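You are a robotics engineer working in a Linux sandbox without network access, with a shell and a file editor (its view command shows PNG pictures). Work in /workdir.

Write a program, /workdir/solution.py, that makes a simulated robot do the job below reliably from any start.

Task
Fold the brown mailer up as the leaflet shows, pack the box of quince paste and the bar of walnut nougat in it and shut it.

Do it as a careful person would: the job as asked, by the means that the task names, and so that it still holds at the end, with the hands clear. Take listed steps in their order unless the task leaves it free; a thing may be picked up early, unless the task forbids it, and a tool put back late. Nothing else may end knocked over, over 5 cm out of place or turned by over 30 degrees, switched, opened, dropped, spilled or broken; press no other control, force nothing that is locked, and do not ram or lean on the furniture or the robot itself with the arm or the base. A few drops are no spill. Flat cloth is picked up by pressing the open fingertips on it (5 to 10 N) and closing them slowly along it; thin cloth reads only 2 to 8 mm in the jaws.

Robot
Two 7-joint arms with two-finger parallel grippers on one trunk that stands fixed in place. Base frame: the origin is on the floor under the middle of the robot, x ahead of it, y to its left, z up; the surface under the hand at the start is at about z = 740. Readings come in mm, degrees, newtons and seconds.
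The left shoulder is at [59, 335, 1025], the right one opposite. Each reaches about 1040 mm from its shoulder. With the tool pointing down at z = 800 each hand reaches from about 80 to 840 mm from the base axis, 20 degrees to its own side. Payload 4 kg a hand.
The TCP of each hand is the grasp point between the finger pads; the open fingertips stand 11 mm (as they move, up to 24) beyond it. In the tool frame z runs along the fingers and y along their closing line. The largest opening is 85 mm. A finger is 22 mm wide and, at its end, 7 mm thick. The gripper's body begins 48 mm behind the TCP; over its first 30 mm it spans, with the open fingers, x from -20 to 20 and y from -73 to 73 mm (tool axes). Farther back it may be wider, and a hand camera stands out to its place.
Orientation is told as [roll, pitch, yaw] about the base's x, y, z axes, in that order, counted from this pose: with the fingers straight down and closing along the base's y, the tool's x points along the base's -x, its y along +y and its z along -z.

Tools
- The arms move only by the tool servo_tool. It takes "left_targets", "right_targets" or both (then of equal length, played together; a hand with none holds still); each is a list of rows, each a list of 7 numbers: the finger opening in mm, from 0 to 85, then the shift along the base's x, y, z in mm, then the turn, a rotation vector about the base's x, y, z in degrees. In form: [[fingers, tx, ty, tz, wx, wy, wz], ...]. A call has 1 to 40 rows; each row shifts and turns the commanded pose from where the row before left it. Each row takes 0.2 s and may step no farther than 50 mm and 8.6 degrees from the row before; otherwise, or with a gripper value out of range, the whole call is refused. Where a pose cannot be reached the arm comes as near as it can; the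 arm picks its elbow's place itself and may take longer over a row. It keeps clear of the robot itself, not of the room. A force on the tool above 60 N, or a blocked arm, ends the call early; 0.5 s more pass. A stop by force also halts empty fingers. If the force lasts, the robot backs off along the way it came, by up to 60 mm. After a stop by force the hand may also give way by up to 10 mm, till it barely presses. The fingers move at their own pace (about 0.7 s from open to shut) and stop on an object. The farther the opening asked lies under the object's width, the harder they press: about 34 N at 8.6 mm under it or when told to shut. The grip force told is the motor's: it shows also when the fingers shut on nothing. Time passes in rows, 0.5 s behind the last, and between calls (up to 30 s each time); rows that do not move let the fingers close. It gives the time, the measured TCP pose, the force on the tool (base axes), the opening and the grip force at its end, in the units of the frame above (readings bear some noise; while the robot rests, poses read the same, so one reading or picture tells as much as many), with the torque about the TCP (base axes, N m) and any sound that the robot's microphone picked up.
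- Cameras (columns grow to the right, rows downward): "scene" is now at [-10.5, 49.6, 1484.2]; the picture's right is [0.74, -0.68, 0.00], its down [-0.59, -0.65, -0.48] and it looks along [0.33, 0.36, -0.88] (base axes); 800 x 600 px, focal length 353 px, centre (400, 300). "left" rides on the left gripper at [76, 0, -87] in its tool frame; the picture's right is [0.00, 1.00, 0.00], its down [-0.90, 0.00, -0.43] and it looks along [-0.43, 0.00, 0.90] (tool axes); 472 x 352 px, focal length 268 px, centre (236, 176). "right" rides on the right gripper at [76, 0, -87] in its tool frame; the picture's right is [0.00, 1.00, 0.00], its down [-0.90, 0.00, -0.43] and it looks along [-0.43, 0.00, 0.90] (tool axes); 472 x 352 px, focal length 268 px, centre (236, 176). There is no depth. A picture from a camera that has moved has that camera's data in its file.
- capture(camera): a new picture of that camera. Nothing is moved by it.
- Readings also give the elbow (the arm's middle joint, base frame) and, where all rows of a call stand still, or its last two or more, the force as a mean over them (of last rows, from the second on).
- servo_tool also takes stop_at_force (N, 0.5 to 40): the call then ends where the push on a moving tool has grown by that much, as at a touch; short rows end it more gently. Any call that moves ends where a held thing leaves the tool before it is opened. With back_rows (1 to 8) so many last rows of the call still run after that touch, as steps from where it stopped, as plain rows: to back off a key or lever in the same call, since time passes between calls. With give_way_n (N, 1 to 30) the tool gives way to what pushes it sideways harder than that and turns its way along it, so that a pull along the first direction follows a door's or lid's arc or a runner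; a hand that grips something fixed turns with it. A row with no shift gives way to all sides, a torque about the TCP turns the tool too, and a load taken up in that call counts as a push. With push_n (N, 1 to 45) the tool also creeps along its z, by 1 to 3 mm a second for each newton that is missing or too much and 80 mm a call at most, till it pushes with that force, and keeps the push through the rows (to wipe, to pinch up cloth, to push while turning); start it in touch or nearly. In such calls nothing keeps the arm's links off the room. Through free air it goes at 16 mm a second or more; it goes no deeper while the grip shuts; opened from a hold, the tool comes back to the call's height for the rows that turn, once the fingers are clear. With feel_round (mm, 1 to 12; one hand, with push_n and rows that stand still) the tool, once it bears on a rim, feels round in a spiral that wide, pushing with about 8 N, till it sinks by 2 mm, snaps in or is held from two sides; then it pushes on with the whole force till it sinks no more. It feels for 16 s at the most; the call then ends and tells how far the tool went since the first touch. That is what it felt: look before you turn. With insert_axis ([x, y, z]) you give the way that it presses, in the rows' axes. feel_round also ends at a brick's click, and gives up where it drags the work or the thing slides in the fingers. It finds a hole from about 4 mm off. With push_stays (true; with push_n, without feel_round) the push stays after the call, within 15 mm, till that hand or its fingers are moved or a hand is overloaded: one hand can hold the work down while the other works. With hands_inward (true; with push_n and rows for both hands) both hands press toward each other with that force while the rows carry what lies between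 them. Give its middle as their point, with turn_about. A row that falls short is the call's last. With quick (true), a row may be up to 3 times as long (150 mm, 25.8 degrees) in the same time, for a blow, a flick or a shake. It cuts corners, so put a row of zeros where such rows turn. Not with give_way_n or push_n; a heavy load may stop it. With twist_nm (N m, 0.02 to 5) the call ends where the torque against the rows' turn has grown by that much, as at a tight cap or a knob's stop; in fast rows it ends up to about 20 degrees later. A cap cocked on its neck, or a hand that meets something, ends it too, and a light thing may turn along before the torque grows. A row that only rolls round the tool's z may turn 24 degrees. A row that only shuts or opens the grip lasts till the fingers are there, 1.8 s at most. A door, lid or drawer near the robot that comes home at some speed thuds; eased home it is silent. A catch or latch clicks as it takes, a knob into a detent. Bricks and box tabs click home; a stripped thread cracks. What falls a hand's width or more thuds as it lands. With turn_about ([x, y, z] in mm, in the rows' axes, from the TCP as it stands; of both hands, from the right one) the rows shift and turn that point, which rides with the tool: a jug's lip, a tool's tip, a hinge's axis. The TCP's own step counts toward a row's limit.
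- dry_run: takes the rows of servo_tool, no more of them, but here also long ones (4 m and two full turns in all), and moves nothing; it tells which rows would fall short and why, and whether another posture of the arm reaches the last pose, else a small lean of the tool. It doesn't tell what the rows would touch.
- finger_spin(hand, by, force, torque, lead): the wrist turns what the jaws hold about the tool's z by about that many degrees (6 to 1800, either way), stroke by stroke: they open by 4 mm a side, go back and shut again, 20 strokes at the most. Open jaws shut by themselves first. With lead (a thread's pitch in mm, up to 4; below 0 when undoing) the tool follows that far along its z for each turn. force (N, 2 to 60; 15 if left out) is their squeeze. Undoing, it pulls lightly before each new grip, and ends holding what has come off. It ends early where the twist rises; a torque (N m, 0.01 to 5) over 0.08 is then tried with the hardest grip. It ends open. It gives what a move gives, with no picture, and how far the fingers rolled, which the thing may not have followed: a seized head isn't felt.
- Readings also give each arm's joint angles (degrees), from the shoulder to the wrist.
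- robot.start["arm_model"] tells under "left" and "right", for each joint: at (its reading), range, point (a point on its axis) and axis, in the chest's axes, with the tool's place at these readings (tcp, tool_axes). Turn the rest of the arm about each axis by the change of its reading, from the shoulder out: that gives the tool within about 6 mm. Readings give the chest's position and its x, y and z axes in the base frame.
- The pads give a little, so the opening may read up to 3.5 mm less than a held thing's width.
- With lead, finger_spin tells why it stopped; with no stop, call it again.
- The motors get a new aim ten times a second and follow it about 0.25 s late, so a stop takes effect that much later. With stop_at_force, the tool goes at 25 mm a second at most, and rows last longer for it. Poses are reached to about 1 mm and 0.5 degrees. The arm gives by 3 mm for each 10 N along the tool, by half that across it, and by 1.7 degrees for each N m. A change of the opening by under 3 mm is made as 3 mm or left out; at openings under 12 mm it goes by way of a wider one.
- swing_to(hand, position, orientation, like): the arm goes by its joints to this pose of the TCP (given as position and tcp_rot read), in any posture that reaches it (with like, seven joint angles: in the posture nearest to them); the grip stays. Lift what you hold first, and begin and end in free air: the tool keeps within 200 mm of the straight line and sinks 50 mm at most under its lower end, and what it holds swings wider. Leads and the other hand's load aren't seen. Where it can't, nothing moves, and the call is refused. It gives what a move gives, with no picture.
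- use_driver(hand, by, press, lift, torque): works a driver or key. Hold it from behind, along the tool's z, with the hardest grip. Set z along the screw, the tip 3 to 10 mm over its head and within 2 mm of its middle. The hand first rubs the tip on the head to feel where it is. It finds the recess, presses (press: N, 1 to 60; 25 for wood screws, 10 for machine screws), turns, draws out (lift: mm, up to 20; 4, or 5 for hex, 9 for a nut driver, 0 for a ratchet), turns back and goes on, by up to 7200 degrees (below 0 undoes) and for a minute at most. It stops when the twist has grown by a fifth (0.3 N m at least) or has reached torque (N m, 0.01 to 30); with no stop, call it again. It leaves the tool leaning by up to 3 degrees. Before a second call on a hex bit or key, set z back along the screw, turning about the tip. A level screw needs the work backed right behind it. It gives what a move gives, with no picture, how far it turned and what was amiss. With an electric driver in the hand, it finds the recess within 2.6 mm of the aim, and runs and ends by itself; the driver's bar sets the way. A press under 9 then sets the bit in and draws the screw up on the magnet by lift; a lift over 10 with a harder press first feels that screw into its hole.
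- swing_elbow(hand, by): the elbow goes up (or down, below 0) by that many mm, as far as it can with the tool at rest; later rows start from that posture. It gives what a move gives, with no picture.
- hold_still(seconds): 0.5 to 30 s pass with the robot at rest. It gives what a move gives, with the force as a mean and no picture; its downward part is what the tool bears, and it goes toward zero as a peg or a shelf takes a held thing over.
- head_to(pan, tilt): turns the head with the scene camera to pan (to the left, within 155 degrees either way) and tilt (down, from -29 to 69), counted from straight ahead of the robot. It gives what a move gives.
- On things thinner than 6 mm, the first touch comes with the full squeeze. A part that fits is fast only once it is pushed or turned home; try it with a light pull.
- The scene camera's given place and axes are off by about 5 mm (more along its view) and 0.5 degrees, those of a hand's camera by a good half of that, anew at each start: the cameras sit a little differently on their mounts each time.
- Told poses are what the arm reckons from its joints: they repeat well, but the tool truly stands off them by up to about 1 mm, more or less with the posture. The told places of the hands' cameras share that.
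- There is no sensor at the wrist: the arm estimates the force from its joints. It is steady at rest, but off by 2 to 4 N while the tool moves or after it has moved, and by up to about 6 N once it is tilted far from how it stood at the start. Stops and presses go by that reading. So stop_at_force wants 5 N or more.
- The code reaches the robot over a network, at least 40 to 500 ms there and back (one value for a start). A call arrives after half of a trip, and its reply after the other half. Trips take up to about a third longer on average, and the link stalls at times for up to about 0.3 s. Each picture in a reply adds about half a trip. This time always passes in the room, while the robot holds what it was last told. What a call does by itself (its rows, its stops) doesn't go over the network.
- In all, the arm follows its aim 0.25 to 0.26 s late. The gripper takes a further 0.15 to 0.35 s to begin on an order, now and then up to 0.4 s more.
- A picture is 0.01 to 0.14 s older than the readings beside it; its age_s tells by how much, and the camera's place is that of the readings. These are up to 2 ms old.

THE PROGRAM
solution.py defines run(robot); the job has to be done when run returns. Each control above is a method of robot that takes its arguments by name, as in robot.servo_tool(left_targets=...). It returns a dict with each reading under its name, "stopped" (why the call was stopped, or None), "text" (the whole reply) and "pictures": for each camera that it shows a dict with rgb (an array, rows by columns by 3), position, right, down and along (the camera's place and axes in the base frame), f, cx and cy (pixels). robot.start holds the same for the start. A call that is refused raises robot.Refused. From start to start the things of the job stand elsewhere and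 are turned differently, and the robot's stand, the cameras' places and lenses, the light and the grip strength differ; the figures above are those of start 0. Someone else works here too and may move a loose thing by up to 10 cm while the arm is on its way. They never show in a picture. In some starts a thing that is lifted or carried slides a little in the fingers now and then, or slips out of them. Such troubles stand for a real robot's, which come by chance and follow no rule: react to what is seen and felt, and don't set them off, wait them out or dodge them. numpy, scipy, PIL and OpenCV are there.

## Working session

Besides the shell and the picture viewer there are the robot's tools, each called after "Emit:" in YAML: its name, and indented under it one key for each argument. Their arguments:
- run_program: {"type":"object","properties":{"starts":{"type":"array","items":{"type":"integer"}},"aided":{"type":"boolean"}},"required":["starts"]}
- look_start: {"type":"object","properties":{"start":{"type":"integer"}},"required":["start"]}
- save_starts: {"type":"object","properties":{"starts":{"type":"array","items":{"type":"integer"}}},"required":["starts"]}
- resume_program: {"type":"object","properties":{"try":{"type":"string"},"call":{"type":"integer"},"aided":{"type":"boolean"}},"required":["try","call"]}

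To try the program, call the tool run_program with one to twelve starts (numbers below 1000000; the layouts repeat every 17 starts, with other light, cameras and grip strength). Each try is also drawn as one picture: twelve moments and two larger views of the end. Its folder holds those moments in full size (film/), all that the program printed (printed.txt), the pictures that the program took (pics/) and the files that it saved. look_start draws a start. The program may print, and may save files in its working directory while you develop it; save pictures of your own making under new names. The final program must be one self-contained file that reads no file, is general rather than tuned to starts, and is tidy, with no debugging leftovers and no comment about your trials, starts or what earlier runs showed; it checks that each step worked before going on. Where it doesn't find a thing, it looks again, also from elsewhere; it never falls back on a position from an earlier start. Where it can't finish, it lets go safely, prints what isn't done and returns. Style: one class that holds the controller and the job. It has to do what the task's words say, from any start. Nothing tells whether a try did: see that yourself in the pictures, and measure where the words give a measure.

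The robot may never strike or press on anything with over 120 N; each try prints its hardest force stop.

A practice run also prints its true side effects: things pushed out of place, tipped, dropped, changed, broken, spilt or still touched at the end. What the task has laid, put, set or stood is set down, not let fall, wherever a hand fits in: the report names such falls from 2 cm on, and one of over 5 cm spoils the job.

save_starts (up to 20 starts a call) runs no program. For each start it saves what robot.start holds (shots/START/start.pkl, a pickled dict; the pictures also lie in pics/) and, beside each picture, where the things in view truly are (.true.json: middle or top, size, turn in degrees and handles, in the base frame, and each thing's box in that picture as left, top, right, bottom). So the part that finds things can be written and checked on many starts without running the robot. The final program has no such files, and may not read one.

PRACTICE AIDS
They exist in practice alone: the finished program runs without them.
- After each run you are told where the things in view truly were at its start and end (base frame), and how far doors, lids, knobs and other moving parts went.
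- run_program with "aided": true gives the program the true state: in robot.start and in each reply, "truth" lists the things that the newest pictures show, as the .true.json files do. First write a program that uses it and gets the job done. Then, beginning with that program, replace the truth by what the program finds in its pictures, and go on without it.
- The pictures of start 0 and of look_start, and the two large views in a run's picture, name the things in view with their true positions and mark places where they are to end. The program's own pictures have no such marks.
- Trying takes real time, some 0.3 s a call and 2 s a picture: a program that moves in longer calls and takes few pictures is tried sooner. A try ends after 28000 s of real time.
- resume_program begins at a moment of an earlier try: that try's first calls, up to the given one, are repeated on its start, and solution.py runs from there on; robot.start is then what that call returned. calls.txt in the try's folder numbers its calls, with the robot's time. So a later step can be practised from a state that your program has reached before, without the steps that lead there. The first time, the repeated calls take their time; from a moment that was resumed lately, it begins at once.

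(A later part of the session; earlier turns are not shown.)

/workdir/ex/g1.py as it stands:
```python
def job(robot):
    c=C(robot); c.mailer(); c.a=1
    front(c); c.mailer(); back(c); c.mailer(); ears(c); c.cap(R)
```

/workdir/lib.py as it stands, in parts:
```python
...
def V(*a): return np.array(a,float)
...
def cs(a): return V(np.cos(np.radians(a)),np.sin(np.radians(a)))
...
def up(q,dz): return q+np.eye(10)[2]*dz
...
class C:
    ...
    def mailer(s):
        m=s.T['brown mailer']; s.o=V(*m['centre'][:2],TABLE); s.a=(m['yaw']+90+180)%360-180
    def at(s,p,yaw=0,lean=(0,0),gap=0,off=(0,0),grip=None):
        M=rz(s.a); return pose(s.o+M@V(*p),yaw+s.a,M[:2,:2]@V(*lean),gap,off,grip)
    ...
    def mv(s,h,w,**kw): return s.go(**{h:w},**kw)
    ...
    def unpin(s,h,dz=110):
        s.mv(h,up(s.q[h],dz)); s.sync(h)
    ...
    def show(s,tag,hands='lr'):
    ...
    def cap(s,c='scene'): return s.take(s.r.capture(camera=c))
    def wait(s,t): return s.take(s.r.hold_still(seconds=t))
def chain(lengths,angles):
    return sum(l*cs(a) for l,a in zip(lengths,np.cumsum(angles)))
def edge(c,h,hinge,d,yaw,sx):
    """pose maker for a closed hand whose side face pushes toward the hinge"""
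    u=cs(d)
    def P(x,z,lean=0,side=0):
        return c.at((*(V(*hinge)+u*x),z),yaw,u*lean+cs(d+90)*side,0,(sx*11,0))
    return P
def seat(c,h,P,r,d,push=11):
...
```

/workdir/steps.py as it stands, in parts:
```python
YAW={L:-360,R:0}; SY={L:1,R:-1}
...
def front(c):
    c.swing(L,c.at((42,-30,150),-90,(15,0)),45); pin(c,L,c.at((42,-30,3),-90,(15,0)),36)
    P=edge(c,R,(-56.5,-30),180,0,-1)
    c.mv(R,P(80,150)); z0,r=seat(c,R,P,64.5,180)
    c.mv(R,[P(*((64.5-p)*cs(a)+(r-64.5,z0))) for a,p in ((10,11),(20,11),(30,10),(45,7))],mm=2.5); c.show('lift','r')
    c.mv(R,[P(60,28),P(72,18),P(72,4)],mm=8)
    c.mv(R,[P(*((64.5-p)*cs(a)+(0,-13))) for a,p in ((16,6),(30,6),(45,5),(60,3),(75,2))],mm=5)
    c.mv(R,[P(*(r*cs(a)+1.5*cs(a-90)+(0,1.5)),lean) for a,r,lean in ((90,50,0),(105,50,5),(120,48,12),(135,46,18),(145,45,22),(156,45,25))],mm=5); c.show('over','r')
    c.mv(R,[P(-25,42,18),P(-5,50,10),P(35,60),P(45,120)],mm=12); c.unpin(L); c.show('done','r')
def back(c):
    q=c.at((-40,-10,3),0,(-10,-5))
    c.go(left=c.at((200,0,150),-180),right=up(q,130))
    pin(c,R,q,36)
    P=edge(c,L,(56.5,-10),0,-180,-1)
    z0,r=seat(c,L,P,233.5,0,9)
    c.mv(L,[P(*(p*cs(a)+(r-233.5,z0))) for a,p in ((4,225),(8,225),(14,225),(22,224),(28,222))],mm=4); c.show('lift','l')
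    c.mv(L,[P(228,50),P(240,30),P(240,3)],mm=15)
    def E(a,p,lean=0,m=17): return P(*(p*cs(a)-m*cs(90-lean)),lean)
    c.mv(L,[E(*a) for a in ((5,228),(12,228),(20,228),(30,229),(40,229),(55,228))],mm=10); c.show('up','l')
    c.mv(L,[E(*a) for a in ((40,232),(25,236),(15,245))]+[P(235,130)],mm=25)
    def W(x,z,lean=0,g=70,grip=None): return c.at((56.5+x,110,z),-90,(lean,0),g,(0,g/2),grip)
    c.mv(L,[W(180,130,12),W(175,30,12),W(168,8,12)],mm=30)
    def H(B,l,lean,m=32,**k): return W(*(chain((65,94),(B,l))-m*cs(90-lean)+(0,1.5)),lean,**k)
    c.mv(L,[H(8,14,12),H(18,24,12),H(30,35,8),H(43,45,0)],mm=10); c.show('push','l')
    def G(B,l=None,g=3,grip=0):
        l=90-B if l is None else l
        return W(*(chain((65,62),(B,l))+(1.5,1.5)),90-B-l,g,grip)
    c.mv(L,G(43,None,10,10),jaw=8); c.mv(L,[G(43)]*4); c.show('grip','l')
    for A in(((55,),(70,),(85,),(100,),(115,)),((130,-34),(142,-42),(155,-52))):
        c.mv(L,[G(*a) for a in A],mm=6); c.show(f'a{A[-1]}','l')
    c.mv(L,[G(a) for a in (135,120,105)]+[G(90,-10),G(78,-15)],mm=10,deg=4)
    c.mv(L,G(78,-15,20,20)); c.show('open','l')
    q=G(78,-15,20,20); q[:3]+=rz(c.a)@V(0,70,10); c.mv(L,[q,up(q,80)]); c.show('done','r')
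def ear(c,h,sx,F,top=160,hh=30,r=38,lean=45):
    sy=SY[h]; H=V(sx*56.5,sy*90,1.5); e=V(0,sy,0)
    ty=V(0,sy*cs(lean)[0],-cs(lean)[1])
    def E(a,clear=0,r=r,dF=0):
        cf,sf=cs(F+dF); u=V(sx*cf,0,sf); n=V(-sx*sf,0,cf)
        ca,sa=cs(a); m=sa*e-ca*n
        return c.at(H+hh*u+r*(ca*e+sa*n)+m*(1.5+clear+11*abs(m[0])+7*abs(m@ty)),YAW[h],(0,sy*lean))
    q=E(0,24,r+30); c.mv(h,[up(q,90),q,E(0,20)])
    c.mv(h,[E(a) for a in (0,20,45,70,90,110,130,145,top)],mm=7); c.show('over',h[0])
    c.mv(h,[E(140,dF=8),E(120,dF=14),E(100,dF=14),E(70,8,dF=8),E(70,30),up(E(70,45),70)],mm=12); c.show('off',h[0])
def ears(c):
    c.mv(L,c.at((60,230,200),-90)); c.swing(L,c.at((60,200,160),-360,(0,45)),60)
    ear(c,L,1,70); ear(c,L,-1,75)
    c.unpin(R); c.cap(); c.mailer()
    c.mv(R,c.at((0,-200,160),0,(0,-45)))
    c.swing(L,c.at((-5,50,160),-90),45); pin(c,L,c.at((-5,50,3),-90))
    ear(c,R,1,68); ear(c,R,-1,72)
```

Emit:
resume_program:
  try: "019_start0"
  call: 60
  aided: true

```text
start 0: the program ran to its end; ended at 261 s after 61 calls; force stops 0; side effects: gift tray was pushed out of place; gift is still touched; picture: runs/034_start0/film.png
truly, at the start (base frame, mm): brown mailer middle [446.0, 617.0, 741.0], turned -103.0 degrees; box of quince paste middle [530.0, 228.0, 753.0], turned 169.0 degrees; brown mailer inside top [450.0, 616.0, 743.0], turned -103.0 degrees; bar of walnut nougat middle [407.0, 239.0, 753.0], turned 180.0 degrees; brown mailer back wall middle [533.0, 596.0, 741.0], turned to -0.0 degrees (shut 90.0, open 0.0); brown mailer right back ear middle [505.0, 485.0, 741.0], turned to 0.0 degrees (shut 90.0, open 0.0); brown mailer right outer wall middle [417.0, 494.0, 741.0], turned to -0.0 degrees (shut 90.0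, open 0.0); brown mailer lid middle [618.0, 577.0, 741.0], turned to -0.0 degrees (shut 90.0, open 0.0); brown mailer right wall top middle [409.0, 459.0, 741.0], turned to 0.0 degrees (shut 90.0, open 0.0); brown mailer right lid wing middle [594.0, 473.0, 741.0], turned to 0.0 degrees (shut 90.0, open 0.0); brown mailer front wall middle [360.0, 637.0, 741.0], turned to 0.0 degrees (shut 90.0, open 0.0); brown mailer left back ear middle [558.0, 709.0, 741.0], turned to 0.0 degrees (shut 90.0, open 0.0); brown mailer right front ear middle [335.0, 525.0, 741.0], turned to -0.0 degrees (shut 90.0, open 0.0); brown mailer right inner wall middle [401.0, 425.0, 741.0], turned to 0.0 degrees (shut 90.0, open 0.0); brown mailer left outer wall middle [475.0, 739.0, 741.0], turned to -0.0 degrees (shut 90.0, open 0.0); brown mailer left lid wing middle [642.0, 680.0, 741.0], turned to 0.0 degrees (shut 90.0, open 0.0)
truly, at the end (base frame, mm): brown mailer middle [387.0, 243.0, 741.0], turned -89.0 degrees; box of quince paste middle [780.0, 204.0, 753.0], turned -96.0 degrees; brown mailer inside top [391.0, 243.0, 743.0], turned -89.0 degrees; bar of walnut nougat middle [780.0, 80.0, 753.0], turned -85.0 degrees; brown mailer left front ear middle [336.0, 338.0, 781.0], turned to 77.7 degrees (shut 90.0, open 0.0); brown mailer left outer wall middle [385.0, 369.0, 742.0], turned to 0.1 degrees (shut 90.0, open 0.0); brown mailer front wall middle [315.0, 242.0, 770.0], turned to 61.5 degrees (shut 90.0, open 0.0); brown mailer back wall middle [471.0, 244.0, 758.0], turned to 29.7 degrees (shut 90.0, open 0.0); brown mailer left back ear middle [469.0, 359.0, 757.0], turned to -0.2 degrees (shut 90.0, open 0.0); brown mailer right front ear middle [338.0, 148.0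, 781.0], turned to 79.3 degrees (shut 90.0, open 0.0); brown mailer left wall top middle [384.0, 405.0, 742.0], turned to -0.0 degrees (shut 90.0, open 0.0); brown mailer right wall top middle [389.0, 81.0, 742.0], turned to -0.0 degrees (shut 90.0, open 0.0); brown mailer right inner wall middle [389.0, 46.0, 742.0], turned to -0.0 degrees (shut 90.0, open 0.0); brown mailer right outer wall middle [388.0, 117.0, 742.0], turned to 0.0 degrees (shut 90.0, open 0.0); brown mailer left inner wall middle [384.0, 440.0, 742.0], turned to -0.0 degrees (shut 90.0, open 0.0); brown mailer lid middle [516.0, 245.0, 826.0], turned to 42.6 degrees (shut 90.0, open 0.0)
truly, parts that move: brown mailer back wall turns from 90 (shut) to 0 (open) degrees: -0 at the start, -0 to 66.8 on the way, 29.7 at the end; brown mailer right back ear turns from 90 (shut) to 0 (open) degrees: 0 at the start, 0 to 4.4 on the way, 4.4 at the end; brown mailer right outer wall turns from 90 (shut) to 0 (open) degrees: -0 at the start, -0 to 1.1 on the way, 0 at the end; brown mailer lid turns from 90 (shut) to 0 (open) degrees: -0 at the start, -0 to 80 on the way, 42.6 at the end; brown mailer right wall top turns from 90 (shut) to 0 (open) degrees: 0 at the start, 0 to 0 on the way, -0 at the end; brown mailer right lid wing turns from 90 (shut) to 0 (open) degrees: 0 at the start, 0 to 0 on the way, 0 at the end; brown mailer front wall turns from 90 (shut) to 0 (open) degrees: 0 at the start, 0 to 143.3 on the way, 61.5 at the end; brown mailer left back ear turns from 90 (shut) to 0 (open) degrees: 0 at the start, -0.2 to 3.5 on the way, -0.2 at the end
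2 35.9] [ -5.    2.1 -17.2]
[10] seat z0=-0.5 edge=65.1 lag=11.6 | r(-121.6,-29.6,-0.3) F(-14.8,-3.8,5.6) g0.0/23.9 | m[0, 0, 1] y0 t0 
[11] lift | r(-106.8,-29.5,41.5) F(-10.9,0.7,2.6) g0.0/23.8 | m[0, 0, 1] y0 t0 F=40
[14] over | r(-17.9,-29.8,31.0) F(-5.8,-5.3,14.1) g0.0/24.5 | m[0, 0, 1] y0 t0 F=143 lfe=-16 rfe=-16
[16] done | r(-102.3,-30.5,120.4) F(0.5,-1.0,-0.5) g0.0/27.1 | m[-1, 1, 2] y0 t0 F=73 lfe=-6 rfe=-6
pin [-0.6 -2.7 29.3] [ -2.9  -6.6 -22.5]
[25] seat z0=-0.2 edge=232.2 lag=7.7 | l(288.7,-9.0,-0.0) F(13.9,0.1,0.1) g0.0/23.6 | m[-2, 0, 2] y0 t0 F=73 lfe=-6 rfe=-6
[26] lift | l(255.8,-8.4,106.1) F(6.8,1.7,3.1) g0.0/24.0 | m[-2, 0, 1] y0 t0 B=6 F=73 lfe=-6 L=27 rfe=-6 T=9
[28] up | l(189.2,-9.3,170.5) F(1.7,1.2,-0.4) g0.0/24.2 | m[-2, 0, 7] y0 t6 B=15 F=73 lfe=-6 lO=1 L=42 rfe=-6 rO=1 T=5
[31] push | l(109.7,110.4,107.7) F(2.6,1.5,-0.4) g70.7/0.8 | m[-2, 1, 5] y0 t3 B=13 F=73 lfe=-6 lW=6 lO=1 L=78 rfe=-6 rO=1 T=1
[33] grip | l(110.1,110.7,108.5) F(3.0,0.4,0.0) g3.7/29.3 | m[-2, 1, 5] y0 t3 B=12 F=73 lfe=-6 lW=1 lO=1 L=79 rfe=-6 rO=1 T=1
[34] a(115,) | l(36.9,110.6,125.7) F(5.3,1.1,4.2) g8.8/33.6 | m[-2, 1, 1] y0 t0 B=59 F=73 lfe=-6 lW=9 lO=1 L=64 rfe=-6 rO=1 T=1
[35] a(155, -52) | l(2.2,109.3,100.5) F(17.6,1.3,22.6) g10.5/33.7 | m[-2, 1, 1] y0 t0 B=67 F=73 lfe=-6 lW=21 lO=1 L=80 rfe=-6 rO=1 T=-45
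[37] open | l(102.7,109.7,120.6) F(1.7,0.9,0.7) g20.1/0.7 | m[-3, 1, 1] y1 t0 B=35 F=73 lfe=-6 lW=8 lO=1 L=56 rfe=-6 rO=1 T=-20
[38] done | r(-41.8,-8.9,4.0) F(-4.4,-1.0,31.2) g0.0/24.2 | m[-3, 1, 1] y1 t0 B=30 F=73 lfe=-6 lW=7 lO=1 L=43 rfe=-6 rO=1
[42] over | l(44.6,57.5,38.1) F(-0.8,0.8,1.1) g0.0/27.3 | m[0, -5, 1] y-3 t0 B=30 F=73 lfe=-6 lW=7 L=43 rfe=-6
[43] off | l(51.0,154.6,105.5) F(-0.3,0.5,0.2) g0.0/27.4 | m[0, -5, 1] y-3 t0 B=30 F=73 lfe=-6 lW=7 rfe=-6
[45] over | l(-40.4,58.5,36.6) F(1.0,2.7,1.0) g0.0/27.3 | m[0, -5, 1] y-3 t0 B=30 F=64 lfe=152 lW=7 rfe=-6
[46] off | l(-47.5,154.4,103.9) F(-0.3,0.6,0.4) g0.0/27.2 | m[0, -4, 1] y-3 t0 B=30 F=63 lfe=78 L=43 rfe=-6
pin [-3.7  0.4 35.9] [ -0.7   1.1 -13.7]
[56] over | r(45.7,-58.4,37.6) F(-1.8,-2.4,-0.8) g0.0/27.8 | m[2, 2, 1] y2 t0 B=30 F=63 lfe=78 L=43 rbe=4 rfe=-6
[57] off | r(52.5,-155.8,104.6) F(0.3,-1.9,0.5) g0.0/27.1 | m[2, 2, 1] y2 t0 B=30 F=63 lfe=78 L=43 rbe=4
[59] over | r(-42.7,-59.0,36.6) F(0.8,-1.5,-0.8) g0.0/23.8 | m[2, 2, 1] y2 t0 B=30 F=62 lfe=78 L=43 rbe=4 rfe=154
[60] off | r(-50.1,-155.2,104.6) F(0.9,-1.8,-1.6) g0.0/27.5 | m[2, 2, 1] y2 t0 B=30 F=62 lfe=78 lW=7 L=43 rfe=79
```

```bash
cd /workdir && cat >> steps.py <<'EOF'
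def side(c,h,X=0):
    sy=SY[h]
    def S(y,z,lean=0,g=0,t=6.5,grip=None): return c.at((X,sy*(93.2+y),z),YAW[h],(0,sy*lean),g,(0,-sy*(g/2+t)),grip)
    P=lambda x,z: S(x,z)
    c.mv(h,P(145,120))
    z0,r=seat(c,h,P,134.5,90*sy,10)
    c.mv(h,[P(*(V(r-62,z0)+(62-p)*cs(a))) for a,p in ((10,10),(20,10),(30,9),(42,7),(52,6))],mm=2.5); c.show('lift',h[0])
    c.mv(h,[P(128,32),P(141,20),P(141,z0+1)],mm=10)
    c.mv(h,[P(*(V(r-62,-14)+(62-p)*cs(a))) for a,p in ((15,4),(30,5),(45,5),(60,4),(75,3))],mm=5); c.show('edge',h[0])
    def K(O,I,r=42,t=6.5,g=0,lean=0,grip=None,T=8):
        return S(*(chain((65.1,6.9,r),(O,T,I))+(0,1.5)+1.5*cs(O+T+I-90)),lean,g,t,grip)
    c.mv(h,[K(0,85,45,lean=5),K(0,100,43,lean=10),K(0,115,42,lean=20),K(0,135,42,lean=35)],mm=5); c.show('crease',h[0])
    c.mv(h,[K(10,120,lean=35),K(30,105,lean=35),K(50,100,lean=35)],mm=7); c.show('rise',h[0])
    c.mv(h,[K(70,100,lean=35),K(86,95,lean=35)],mm=7); c.show('rise',h[0])
    c.mv(h,[K(70,85,lean=35),K(45,65,lean=35),S(70,125,35)],mm=15); c.show('rest',h[0])
    def C(O,a,b,g,lean,grip=None):
        p=a*cs(O)+b*cs(O+90)+(0,1.5); return S(*p,lean,g,-g,grip)
    c.mv(h,C(45,85,-12,45,55),jaw=15); c.mv(h,[C(45,62,-6,45,55),C(48,58,-2,45,52)],mm=8); c.show('cup',h[0])
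    c.mv(h,[C(65,57,-2,44,35),C(80,56,-2,43,18),C(89,54,-2,42,5)],mm=6,deg=4); c.show('upright',h[0]); c.cap(h)
    for a,g in((46,37),(38,28),(33,20)):
        c.mv(h,C(90,a,-2,g,0),mm=3,jaw=3); c.show(f'down{a}',h[0])
    q=C(90,31,-1.5,10,0,0); c.mv(h,q,mm=2); c.mv(h,[q]*3); c.show('pinch',h[0])
    return q
EOF
./mk g3
```

```text
(no output)
```

Emit:
resume_program:
  try: "031_start0"
  call: 130
  aided: true

```text
start 0: the program ran to its end; ended at 322 s after 25 calls; force stops 0; side effects: gift tray was pushed out of place; gift is still touched; picture: runs/035_start0/film.png
truly, at the start (base frame, mm): brown mailer middle [446.0, 617.0, 741.0], turned -103.0 degrees; box of quince paste middle [530.0, 228.0, 753.0], turned 169.0 degrees; brown mailer inside top [450.0, 616.0, 743.0], turned -103.0 degrees; bar of walnut nougat middle [407.0, 239.0, 753.0], turned 180.0 degrees; brown mailer back wall middle [533.0, 596.0, 741.0], turned to -0.0 degrees (shut 90.0, open 0.0); brown mailer right back ear middle [505.0, 485.0, 741.0], turned to 0.0 degrees (shut 90.0, open 0.0); brown mailer right outer wall middle [417.0, 494.0, 741.0], turned to -0.0 degrees (shut 90.0, open 0.0); brown mailer lid middle [618.0, 577.0, 741.0], turned to -0.0 degrees (shut 90.0, open 0.0); brown mailer right wall top middle [409.0, 459.0, 741.0], turned to 0.0 degrees (shut 90.0, open 0.0); brown mailer right lid wing middle [594.0, 473.0, 741.0], turned to 0.0 degrees (shut 90.0, open 0.0); brown mailer front wall middle [360.0, 637.0, 741.0], turned to 0.0 degrees (shut 90.0, open 0.0); brown mailer left back ear middle [558.0, 709.0, 741.0], turned to 0.0 degrees (shut 90.0, open 0.0); brown mailer right front ear middle [335.0, 525.0, 741.0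], turned to -0.0 degrees (shut 90.0, open 0.0); brown mailer right inner wall middle [401.0, 425.0, 741.0], turned to 0.0 degrees (shut 90.0, open 0.0); brown mailer left outer wall middle [475.0, 739.0, 741.0], turned to -0.0 degrees (shut 90.0, open 0.0); brown mailer left lid wing middle [642.0, 680.0, 741.0], turned to 0.0 degrees (shut 90.0, open 0.0)
truly, at the end (base frame, mm): brown mailer middle [388.0, 255.0, 741.0], turned -89.0 degrees; box of quince paste middle [780.0, 204.0, 753.0], turned -96.0 degrees; brown mailer inside top [392.0, 255.0, 743.0], turned -89.0 degrees; bar of walnut nougat middle [780.0, 80.0, 753.0], turned -85.0 degrees; brown mailer left front ear middle [335.0, 350.0, 781.0], turned to 77.3 degrees (shut 90.0, open 0.0); brown mailer left back ear middle [446.0, 351.0, 781.0], turned to 76.9 degrees (shut 90.0, open 0.0); brown mailer left outer wall middle [387.0, 381.0, 742.0], turned to 0.0 degrees (shut 90.0, open 0.0); brown mailer front wall middle [315.0, 254.0, 769.0], turned to 58.8 degrees (shut 90.0, open 0.0); brown mailer back wall middle [466.0, 256.0, 766.0], turned to 48.0 degrees (shut 90.0, open 0.0); brown mailer left wall top middle [386.0, 417.0, 742.0], turned to -0.0 degrees (shut 90.0, open 0.0); brown mailer right front ear middle [337.0, 159.0, 781.0], turned to 77.6 degrees (shut 90.0, open 0.0); brown mailer right back ear middle [448.0, 159.0, 781.0], turned to 75.8 degrees (shut 90.0, open 0.0); brown mailer left inner wall middle [386.0, 452.0, 742.0], turned to -0.0 degrees (shut 90.0, open 0.0); brown mailer right inner wall middle [390.0, 77.0, 771.0], turned to 66.2 degrees (shut 90.0, open 0.0); brown mailer right lid wing middle [529.0, 150.0, 827.0], turned to 0.0 degrees (shut 90.0, open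 0.0); brown mailer lid middle [528.0, 256.0, 827.0], turned to -5.6 degrees (shut 90.0, open 0.0)
truly, parts that move: brown mailer back wall turns from 90 (shut) to 0 (open) degrees: -0 at the start, -0 to 48 on the way, 48 at the end; brown mailer right back ear turns from 90 (shut) to 0 (open) degrees: 0 at the start, 0 to 75.8 on the way, 75.8 at the end; brown mailer right outer wall turns from 90 (shut) to 0 (open) degrees: -0 at the start, -0 to 5.3 on the way, -0 at the end; brown mailer lid turns from 90 (shut) to 0 (open) degrees: -0 at the start, -5.6 to -0 on the way, -5.6 at the end; brown mailer right wall top turns from 90 (shut) to 0 (open) degrees: 0 at the start, -0.7 to 12.6 on the way, 0.6 at the end; brown mailer right lid wing turns from 90 (shut) to 0 (open) degrees: 0 at the start, 0 to 0 on the way, 0 at the end; brown mailer front wall turns from 90 (shut) to 0 (open) degrees: 0 at the start, 0 to 58.8 on the way, 58.8 at the end; brown mailer left back ear turns from 90 (shut) to 0 (open) degrees: 0 at the start, 0 to 76.9 on the way, 76.9 at the end
[4] seat z0=-0.3 edge=133.0 lag=8.5 | r(1.0,-226.2,-0.6) F(0.4,-15.3,6.7) g0.0/28.0 | m[0, 0, 1] y0 t0 B=48 F=59 lbe=77 lfe=77 rbe=76 rfe=78
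[5] lift | r(0.6,-204.7,46.8) F(-1.2,-9.3,9.3) g0.0/27.2 | m[0, 0, 1] y0 t0 B=48 F=59 lbe=77 lfe=77 rbe=76 rfe=78 rI=39 rT=9
[7] edge | r(-0.5,-179.5,43.5) F(-1.6,-2.6,1.2) g0.0/27.5 | m[0, 2, 1] y1 t0 B=48 F=59 lbe=77 lfe=77 rbe=76 rfe=78 rI=64 rO=5 rT=13
[8] crease | r(0.3,-132.0,30.1) F(-0.3,-3.6,-0.9) g0.0/27.3 | m[0, 2, 1] y1 t0 B=48 F=59 lbe=77 lfe=77 rbe=76 rfe=78 rI=130 rO=3 rT=10
[9] rise | r(-0.5,-100.0,75.3) F(-1.1,-0.6,-1.5) g0.0/27.1 | m[0, 2, 1] y1 t0 B=48 F=59 lbe=77 lfe=77 rbe=76 rfe=78 rI=66 rT=1
[10] rise | r(0.1,-55.2,68.7) F(-0.7,-0.8,-1.5) g0.0/27.2 | m[0, 2, 1] y1 t0 B=48 F=59 lbe=77 lfe=77 rbe=76 rfe=78 rI=66 rT=1
[11] rest | r(-0.5,-163.2,125.6) F(-0.5,-0.1,-0.2) g0.0/27.1 | m[0, 2, 1] y1 t0 B=48 F=59 lbe=77 lfe=77 rbe=76 rfe=78 rI=66 rT=1
[13] cup | r(-0.1,-133.7,51.5) F(-4.9,-4.2,17.6) g43.9/0.2 | m[0, 2, 1] y1 t0 B=48 F=59 lbe=77 lfe=77 rbe=76 rfe=78 rI=81 rT=-1
[14] upright | r(-0.3,-96.1,55.9) F(0.7,0.3,-0.4) g42.2/0.1 | m[0, 2, 1] y1 t0 B=48 F=59 lbe=77 lfe=77 rbe=76 rfe=78 rI=66 rT=1
[16] down46 | r(-0.6,-95.9,48.1) F(-0.2,-0.7,-1.1) g36.0/0.1 | m[0, 2, 1] y1 t0 B=48 F=59 lbe=77 lfe=77 rbe=76 rfe=78 rI=66 rT=1
[17] down38 | r(-0.3,-95.5,40.3) F(-0.6,0.1,-0.6) g27.5/0.1 | m[0, 2, 1] y1 t0 B=48 F=59 lbe=77 lfe=77 rbe=76 rfe=78 rI=66 rT=1
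[18] down33 | r(0.4,-95.5,34.9) F(-0.6,0.9,0.5) g19.7/0.0 | m[0, 2, 1] y1 t0 B=48 F=59 lbe=77 lfe=77 rbe=76 rfe=78 rI=66 rT=1
[20] pinch | r(-0.0,-95.5,33.0) F(-1.7,0.2,1.1) g0.0/27.2 | m[0, 2, 1] y1 t0 B=48 F=59 lbe=77 lfe=77 rbe=76 rfe=78 rI=66 rT=1
[22] open | r(-0.3,-90.2,32.5) F(-1.8,0.0,1.8) g29.9/0.1 | m[0, 2, 1] y1 t0 B=48 F=59 lbe=77 lfe=77 rbe=76 rfe=78 rI=66 rT=1
[25] end | r(-0.6,-89.8,141.2) F(-1.7,-1.7,-0.1) g29.9/0.0 | m[0, 2, 1] y1 t0 B=48 F=59 lbe=77 lfe=77 L=-6 rbe=76 rfe=78 rI=66 J[49, 46, -16, 65, 12, 71, 116]sw13
```

```bash
cd /workdir && python3 - <<'EOF'
s=open('steps.py').read()
a=s.index("    c.mv(h,[P(*(V(r-62,-14)")
s=s[:a]+'''    def E(O,I,push=0,lean=0,m=17,T=8):
        e=chain((65.1,6.9,62-push),(O,T,I))+(r-134,1.5)
        return S(*(e-m*cs(90-lean)),lean)
    def K(O,I,r=45,t=6.5,g=0,lean=0,grip=None,T=10):
        return S(*(chain((65.1,6.9,r),(O,T,I))+(0,1.5)+1.5*cs(O+T+I-90)),lean,g,t,grip)
    c.mv(h,[E(0,16,3,T=0),E(3,25,3),E(12,33,2,5),E(28,38,1,10)],mm=5); c.show('edge',h[0])
    c.mv(h,[K(45,42,lean=10),K(62,46,lean=10,g=12),K(75,55,lean=10,g=40)],mm=7,jaw=5); c.show('rise',h[0])
    c.mv(h,[K(83,70,lean=10,g=52),K(84,86,lean=8,g=52)],mm=6,jaw=5); c.show('flat',h[0]); c.cap(h)
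    def N(O,I,T=10,r=39,margin=0):
        y,z=chain((65.1,6.9,r),(O,T,I))+(0,1.5)+1.5*cs(O+T+I-90)
        return S(y,z,0,2+65*cs(O)[0]+margin-y,0)
    for A in(((85,105,10,39,3),(86,120,10,39,1)),((88,135,12),),((90,130,35),),((90,110,62),)):
        c.mv(h,[N(*a) for a in A],mm=3,jaw=3); c.show(f'down{A[-1]}',h[0])
    q=S(-8.4,28,0,10,0,0); c.mv(h,q,mm=2); c.mv(h,[q]*3); c.show('pinch',h[0])
    return q
'''
open('steps.py','w').write(s)
EOF
./mk g3
```

```text
(no output)
```

Emit:
resume_program:
  try: "031_start0"
  call: 130
  aided: true

```text
start 0: the program ran to its end; ended at 314 s after 22 calls; force stops 0; side effects: gift tray was pushed out of place; gift is still touched; picture: runs/036_start0/film.png
truly, at the start (base frame, mm): brown mailer middle [446.0, 617.0, 741.0], turned -103.0 degrees; box of quince paste middle [530.0, 228.0, 753.0], turned 169.0 degrees; brown mailer inside top [450.0, 616.0, 743.0], turned -103.0 degrees; bar of walnut nougat middle [407.0, 239.0, 753.0], turned 180.0 degrees; brown mailer back wall middle [533.0, 596.0, 741.0], turned to -0.0 degrees (shut 90.0, open 0.0); brown mailer right back ear middle [505.0, 485.0, 741.0], turned to 0.0 degrees (shut 90.0, open 0.0); brown mailer right outer wall middle [417.0, 494.0, 741.0], turned to -0.0 degrees (shut 90.0, open 0.0); brown mailer lid middle [618.0, 577.0, 741.0], turned to -0.0 degrees (shut 90.0, open 0.0); brown mailer right wall top middle [409.0, 459.0, 741.0], turned to 0.0 degrees (shut 90.0, open 0.0); brown mailer right lid wing middle [594.0, 473.0, 741.0], turned to 0.0 degrees (shut 90.0, open 0.0); brown mailer front wall middle [360.0, 637.0, 741.0], turned to 0.0 degrees (shut 90.0, open 0.0); brown mailer left back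 ear middle [558.0, 709.0, 741.0], turned to 0.0 degrees (shut 90.0, open 0.0); brown mailer right front ear middle [335.0, 525.0, 741.0], turned to -0.0 degrees (shut 90.0, open 0.0); brown mailer right inner wall middle [401.0, 425.0, 741.0], turned to 0.0 degrees (shut 90.0, open 0.0); brown mailer left outer wall middle [475.0, 739.0, 741.0], turned to -0.0 degrees (shut 90.0, open 0.0); brown mailer left lid wing middle [642.0, 680.0, 741.0], turned to 0.0 degrees (shut 90.0, open 0.0)
truly, at the end (base frame, mm): brown mailer middle [388.0, 254.0, 741.0], turned -89.0 degrees; box of quince paste middle [780.0, 204.0, 753.0], turned -96.0 degrees; brown mailer inside top [392.0, 254.0, 743.0], turned -89.0 degrees; bar of walnut nougat middle [780.0, 80.0, 753.0], turned -85.0 degrees; brown mailer left front ear middle [335.0, 349.0, 781.0], turned to 77.3 degrees (shut 90.0, open 0.0); brown mailer left back ear middle [445.0, 350.0, 781.0], turned to 76.9 degrees (shut 90.0, open 0.0); brown mailer left outer wall middle [387.0, 380.0, 742.0], turned to 0.0 degrees (shut 90.0, open 0.0); brown mailer front wall middle [315.0, 253.0, 769.0], turned to 58.8 degrees (shut 90.0, open 0.0); brown mailer right inner wall middle [389.0, 125.0, 827.0], turned to 56.6 degrees (shut 90.0, open 0.0); brown mailer back wall middle [466.0, 255.0, 766.0], turned to 48.9 degrees (shut 90.0, open 0.0); brown mailer left wall top middle [386.0, 416.0, 742.0], turned to -0.0 degrees (shut 90.0, open 0.0); brown mailer right wall top middle [389.0, 117.0, 794.0], turned to 1.5 degrees (shut 90.0, open 0.0); brown mailer right front ear middle [337.0, 158.0, 781.0], turned to 77.6 degrees (shut 90.0, open 0.0); brown mailer right back ear middle [448.0, 159.0, 781.0], turned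 to 75.8 degrees (shut 90.0, open 0.0); brown mailer right outer wall middle [389.0, 140.0, 767.0], turned to 50.2 degrees (shut 90.0, open 0.0); brown mailer left inner wall middle [386.0, 451.0, 742.0], turned to -0.0 degrees (shut 90.0, open 0.0)
truly, parts that move: brown mailer back wall turns from 90 (shut) to 0 (open) degrees: -0 at the start, -0 to 48.9 on the way, 48.9 at the end; brown mailer right back ear turns from 90 (shut) to 0 (open) degrees: 0 at the start, 0 to 101.1 on the way, 75.8 at the end; brown mailer right outer wall turns from 90 (shut) to 0 (open) degrees: -0 at the start, -0 to 97.1 on the way, 50.2 at the end; brown mailer lid turns from 90 (shut) to 0 (open) degrees: -0 at the start, -5.5 to -0 on the way, -5.5 at the end; brown mailer right wall top turns from 90 (shut) to 0 (open) degrees: 0 at the start, 0 to 14.8 on the way, 1.5 at the end; brown mailer right lid wing turns from 90 (shut) to 0 (open) degrees: 0 at the start, 0 to 0 on the way, 0 at the end; brown mailer front wall turns from 90 (shut) to 0 (open) degrees: 0 at the start, 0 to 58.8 on the way, 58.8 at the end; brown mailer left back ear turns from 90 (shut) to 0 (open) degrees: 0 at the start, 0 to 76.9 on the way, 76.9 at the end
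[4] seat z0=-0.3 edge=132.9 lag=8.4 | r(0.7,-226.1,-0.3) F(0.2,-15.7,7.3) g0.0/27.5 | m[0, 0, 1] y0 t0 B=48 F=59 lbe=77 lfe=77 rbe=76 rfe=78
[5] lift | r(0.5,-204.7,46.8) F(-2.7,-9.9,9.4) g0.0/27.6 | m[0, 0, 1] y0 t0 B=48 F=59 lbe=77 lfe=77 rbe=76 rfe=78 rI=40 rT=8
[7] edge | r(0.0,-169.7,78.2) F(-1.8,-0.5,-0.3) g0.0/27.0 | m[0, 1, 1] y1 t0 B=48 F=59 lbe=77 lfe=77 rbe=76 rfe=78 rI=38 rO=30 rT=12
[8] rise | r(-0.2,-77.2,102.4) F(0.4,-1.4,-0.3) g40.1/0.1 | m[0, 1, 1] y1 t0 B=48 F=59 lbe=77 lfe=77 rbe=86 rfe=87 rI=32 rO=85 rT=8
[9] flat | r(-0.1,-53.2,77.5) F(-0.9,-0.4,3.8) g52.7/0.9 | m[0, 1, 1] y1 t0 B=48 F=59 lbe=77 lfe=77 rbe=101 rfe=103 rI=60 rO=97 rT=15
[11] down(86, 120, 10, 39, 1) | r(0.2,-58.3,65.5) F(-3.6,1.4,17.5) g40.8/10.6 | m[0, 1, 1] y1 t0 B=48 F=59 lbe=77 lfe=77 rbe=89 rfe=89 rI=92 rO=89 rT=5
[12] down(88, 135, 12) | r(-0.0,-62.0,65.1) F(-5.2,-0.2,29.9) g38.1/27.2 | m[0, 1, 1] y1 t0 B=48 F=59 lbe=77 lfe=77 rbe=90 rfe=91 rI=96 rO=91 rT=1
[13] down(90, 130, 35) | r(-0.0,-66.5,64.6) F(-6.3,0.1,39.3) g37.7/25.2 | m[0, 1, 1] y1 t0 B=48 F=59 lbe=77 lfe=77 rbe=91 rfe=91 rI=96 rO=91 rT=1
[14] down(90, 110, 62) | r(0.1,-68.0,64.5) F(-7.0,0.3,43.6) g37.7/25.1 | m[0, 1, 1] y1 t0 B=48 F=59 lbe=77 lfe=77 rbe=90 rfe=91 rI=96 rO=91 rT=1
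[16] pinch | r(0.4,-71.4,63.5) F(-7.5,0.8,47.3) g38.1/26.8 | m[0, 1, 1] y1 t0 B=49 F=59 lbe=77 lfe=77 rbe=90 rfe=90 rI=98 rO=90 rT=1
[18] open | r(0.4,-76.6,64.2) F(-7.0,2.3,42.7) g37.7/24.7 | m[0, 1, 1] y1 t0 B=49 F=59 lbe=77 lfe=77 rbe=90 rfe=90 rI=98 rO=90 rT=1
(left the tool)
[22] end | r(0.7,-89.8,141.5) F(-0.9,0.1,-1.4) g28.6/0.0 | m[0, 1, 1] y1 t0 B=49 F=59 lbe=77 lfe=77 rbe=76 rfe=78 rI=57 rO=50 rT=2 J[46, 47, -22, 64, 17, 71, 113]sw17
```

```bash
cd /workdir && tail -1 runs/034*/calls.txt && cat > ex/g4.py <<'EOF'
def job(robot):
    c=C(robot); c.mailer(); c.a=1
    c.q[L]=c.at((-6,51,-11),-90)
    P=edge(c,R,(-56.5,-55),180,0,-1)
    W=lambda a,r=50: P(*(r*cs(a)+(1.5,1.5)),30)
    c.mv(R,[up(W(40),100),W(40)]); c.show('start','')
    for hold,a in((0,78),(0,90),(15,90),(0,97)):
        c.mv(R,[W(60),W(a)],mm=5); c.show(f'push {a}','r')
        if hold: c.wait(hold)
        c.mv(R,[W(60),W(45)],mm=10); c.cap(R); c.show('  rest','')
    c.wait(20); c.cap(R); c.show('  later','')
EOF
./mk g4
```

```text
121 260.4 s capture
```

Emit:
resume_program:
  try: "034_start0"
  call: 121
  aided: true

```text
start 0: the program ran to its end; ended at 322 s after 16 calls; force stops 0; side effects: gift tray was pushed out of place; gift is still touched; picture: runs/037_start0/film.png
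truly, at the start (base frame, mm): brown mailer middle [446.0, 617.0, 741.0], turned -103.0 degrees; box of quince paste middle [530.0, 228.0, 753.0], turned 169.0 degrees; brown mailer inside top [450.0, 616.0, 743.0], turned -103.0 degrees; bar of walnut nougat middle [407.0, 239.0, 753.0], turned 180.0 degrees; brown mailer back wall middle [533.0, 596.0, 741.0], turned to -0.0 degrees (shut 90.0, open 0.0); brown mailer right back ear middle [505.0, 485.0, 741.0], turned to 0.0 degrees (shut 90.0, open 0.0); brown mailer right outer wall middle [417.0, 494.0, 741.0], turned to -0.0 degrees (shut 90.0, open 0.0); brown mailer lid middle [618.0, 577.0, 741.0], turned to -0.0 degrees (shut 90.0, open 0.0); brown mailer right wall top middle [409.0, 459.0, 741.0], turned to 0.0 degrees (shut 90.0, open 0.0); brown mailer right lid wing middle [594.0, 473.0, 741.0], turned to 0.0 degrees (shut 90.0, open 0.0); brown mailer front wall middle [360.0, 637.0, 741.0], turned to 0.0 degrees (shut 90.0, open 0.0); brown mailer left back ear middle [558.0, 709.0, 741.0], turned to 0.0 degrees (shut 90.0, open 0.0); brown mailer right front ear middle [335.0, 525.0, 741.0], turned to -0.0 degrees (shut 90.0, open 0.0); brown mailer right inner wall middle [401.0, 425.0, 741.0], turned to 0.0 degrees (shut 90.0, open 0.0); brown mailer left outer wall middle [475.0, 739.0, 741.0], turned to -0.0 degrees (shut 90.0, open 0.0); brown mailer left lid wing middle [642.0, 680.0, 741.0], turned to 0.0 degrees (shut 90.0, open 0.0)
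truly, at the end (base frame, mm): brown mailer middle [387.0, 243.0, 741.0], turned -89.0 degrees; box of quince paste middle [780.0, 204.0, 753.0], turned -96.0 degrees; brown mailer inside top [391.0, 243.0, 743.0], turned -89.0 degrees; bar of walnut nougat middle [780.0, 80.0, 753.0], turned -85.0 degrees; brown mailer left front ear middle [344.0, 338.0, 778.0], turned to 77.7 degrees (shut 90.0, open 0.0); brown mailer front wall middle [321.0, 242.0, 772.0], turned to 73.6 degrees (shut 90.0, open 0.0); brown mailer left outer wall middle [385.0, 369.0, 742.0], turned to 0.0 degrees (shut 90.0, open 0.0); brown mailer right front ear middle [346.0, 148.0, 778.0], turned to 79.3 degrees (shut 90.0, open 0.0); brown mailer back wall middle [472.0, 244.0, 758.0], turned to 29.7 degrees (shut 90.0, open 0.0); brown mailer left back ear middle [469.0, 359.0, 757.0], turned to -0.2 degrees (shut 90.0, open 0.0); brown mailer left wall top middle [385.0, 405.0, 742.0], turned to -0.0 degrees (shut 90.0, open 0.0); brown mailer right outer wall middle [388.0, 117.0, 741.0], turned to -0.0 degrees (shut 90.0, open 0.0); brown mailer left inner wall middle [384.0, 440.0, 742.0], turned to -0.0 degrees (shut 90.0, open 0.0); brown mailer lid middle [517.0, 245.0, 826.0], turned to 42.5 degrees (shut 90.0, open 0.0); brown mailer left lid wing middle [513.0, 350.0, 827.0], turned to 7.0 degrees (shut 90.0, open 0.0); brown mailer right wall top middle [389.0, 81.0, 742.0], turned to 0.0 degrees (shut 90.0, open 0.0)
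truly, parts that move: brown mailer back wall turns from 90 (shut) to 0 (open) degrees: -0 at the start, -0 to 66.8 on the way, 29.7 at the end; brown mailer right back ear turns from 90 (shut) to 0 (open) degrees: 0 at the start, 0 to 4.4 on the way, 4.4 at the end; brown mailer right outer wall turns from 90 (shut) to 0 (open) degrees: -0 at the start, -0 to 1.1 on the way, -0 at the end; brown mailer lid turns from 90 (shut) to 0 (open) degrees: -0 at the start, -0 to 80 on the way, 42.5 at the end; brown mailer right wall top turns from 90 (shut) to 0 (open) degrees: 0 at the start, 0 to 0 on the way, 0 at the end; brown mailer right lid wing turns from 90 (shut) to 0 (open) degrees: 0 at the start, 0 to 0 on the way, 0 at the end; brown mailer front wall turns from 90 (shut) to 0 (open) degrees: 0 at the start, 0 to 143.3 on the way, 73.6 at the end; brown mailer left back ear turns from 90 (shut) to 0 (open) degrees: 0 at the start, -0.2 to 3.5 on the way, -0.2 at the end
[1] start | m[0, 0, 1] y0 t0 B=30 F=62 lfe=78 lW=7 L=43 rfe=79
[2] push 78 | r(-68.2,-54.4,50.6) F(-0.8,1.7,0.2) g0.0/24.3 | m[0, 0, 1] y0 t0 B=30 F=79 lfe=78 lW=7 L=43 rfe=79
[4]   rest | m[0, 0, 1] y0 t0 B=30 F=74 lfe=78 lW=7 L=43 rfe=79
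[5] push 90 | r(-57.7,-54.0,51.3) F(-0.5,0.5,-1.8) g0.0/23.7 | m[0, 0, 1] y0 t0 B=30 F=91 lfe=78 lW=7 L=43 rfe=79
[7]   rest | m[0, 0, 1] y0 t0 B=30 F=74 lfe=78 lW=7 L=43 rfe=79
[8] push 90 | r(-57.5,-53.9,51.4) F(-0.9,0.0,-1.5) g0.0/24.6 | m[0, 0, 1] y0 t0 B=30 F=91 lfe=78 lW=7 L=43 rfe=79
[11]   rest | m[0, 0, 1] y0 t0 B=30 F=74 lfe=78 lW=7 L=43 rfe=79
[12] push 97 | r(-56.3,-53.5,49.2) F(-7.9,-1.5,-2.1) g0.0/24.0 | m[0, 0, 1] y0 t0 B=30 F=92 lfe=78 lW=7 L=43 rfe=79
[14]   rest | m[0, 0, 1] y0 t0 B=30 F=74 lfe=78 lW=7 L=43 rfe=79
[16]   later | m[0, 0, 1] y0 t0 B=30 F=74 lfe=78 lW=7 L=42 rfe=79
```

```bash
cd /workdir && python3 - <<'EOF'
s=open('steps.py').read()
s=s.replace("q=c.at((-40,-10,3),0,(-10,-5))","q=c.at((-34,-10,3),0)")
s=s.replace("((130,-34),(142,-42),(155,-52))","((130,-40),(140,-50),(148,-58))")
s=s.replace("(145,45,22),(156,45,25))","(147,45,22))")
s=s.replace("c.mv(h,[E(140,dF=8),E(120,dF=14),E(100,dF=14),E(70,8,dF=8),E(70,30),up(E(70,45),70)],mm=12)","c.mv(h,[E(130,4),E(100,4),E(70,8),E(70,30),up(E(70,45),70)],mm=15)")
s=s.replace("ear(c,L,1,70); ear(c,L,-1,75)","ear(c,L,1,64); ear(c,L,-1,70)").replace("ear(c,R,1,68); ear(c,R,-1,72)","ear(c,R,1,60); ear(c,R,-1,66)")
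a=s.index('def side(')
s=s[:a]+'''def wall_pose(c,h,X=0):
    sy=SY[h]
    def S(y,z,lean=0,g=0,t=6.5,grip=None): return c.at((X,sy*(93.2+y),z),YAW[h],(0,sy*lean),g,(0,-sy*(g/2+t)),grip)
    return S
def lift_side(c,h):
    P=wall_pose(c,h)
    c.mv(h,P(145,120))
    z0,r=seat(c,h,P,134.5,90*SY[h],10)
    c.mv(h,[P(*(V(r-62,z0)+(62-p)*cs(a))) for a,p in ((10,10),(20,10),(30,9),(42,7),(52,6))],mm=2.5); c.show('lift',h[0])
    c.mv(h,[P(128,32),P(142,20),P(142,z0+4)],mm=10)
    return r
def hold_ears(c):
    Q=lambda g,z,x=0: c.at((x,97,z),-90,gap=g)
    c.unpin(L); c.mv(L,[Q(76,130,2),Q(76,76,2)]); F0=c.last['left_force'][2]
    c.mv(L,Q(76,55,2),mm=2,stop_at_force=5); z=c.q[L][2]-TABLE; c.show('touch','l')
    for g,dz in((60,3),(44,6),(30,10),(18,13.5)):
        c.mv(L,Q(g,z-2-dz),jaw=3); c.show(f'g{g}','l')
    q=c.q[L].copy()
    for k in range(3):
        f=c.last['left_force'][2]-F0
        if f>18: break
        q=up(q,-(22-f)/2.6); c.mv(L,q,mm=3)
    c.show('held','l')
def side(c,h,r=133):
    S=wall_pose(c,h)
    def E(O,I,push=0,lean=0,m=14,T=8):
        e=chain((65.1,6.9,62-push),(O,T,I))+(r-134,1.5)
        return S(*(e-m*cs(90-lean)),lean)
    def K(O,I,r=41,t=6.5,g=0,lean=0,grip=None,T=10):
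        return S(*(chain((65.1,6.9,r),(O,T,I))+(0,1.5)+1.5*cs(O+T+I-90)),lean,g,t,grip)
    c.mv(h,[E(0,16,3,T=0),E(3,25,3),E(12,33,2,5),E(28,38,1,10)],mm=5); c.show('edge',h[0])
    c.mv(h,[K(48,38,lean=10),K(64,42,lean=10,g=12),K(77,50,lean=10,g=40)],mm=7,jaw=5); c.show('rise',h[0])
    c.mv(h,[K(84,70,lean=10,g=48),K(85,86,lean=8,g=48)],mm=6,jaw=5); c.show('flat',h[0])
    def N(O,I,T=10,r=35,margin=0):
        y,z=chain((65.1,6.9,r),(O,T,I))+(0,1.5)+1.5*cs(O+T+I-90)
        return S(y,z,0,2+65*cs(O)[0]+margin-y,0)
    for A in(((86,105,10,35,3),(88,120,10,35,1)),((89,132,15),),((90,125,40),),((90,110,62),)):
        c.mv(h,[N(*a) for a in A],mm=3,jaw=3); c.show(f'down{A[-1]}',h[0])
    q=S(-8.4,31,0,10,0,0); c.mv(h,q,mm=2); c.mv(h,[q]*3); c.show('pinch',h[0])
    return q
'''
open('steps.py','w').write(s)
open('ex/g1.py','w').write('''def job(robot):
    c=C(robot); c.mailer(); c.a=1
    front(c); c.mailer(); back(c); c.mailer(); ears(c); r=lift_side(c,R); c.cap(R); print('calls',c.n); hold_ears(c); side(c,R,r)
    q=c.at((0,-89.7,32),0,gap=30); c.mv(R,q); c.show('open','r'); c.mv(R,up(q,110)); c.unpin(L); c.cap(R); c.cap(L); c.show('end','r')
''')
EOF
./mk g1
```

```text
(no output)
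```

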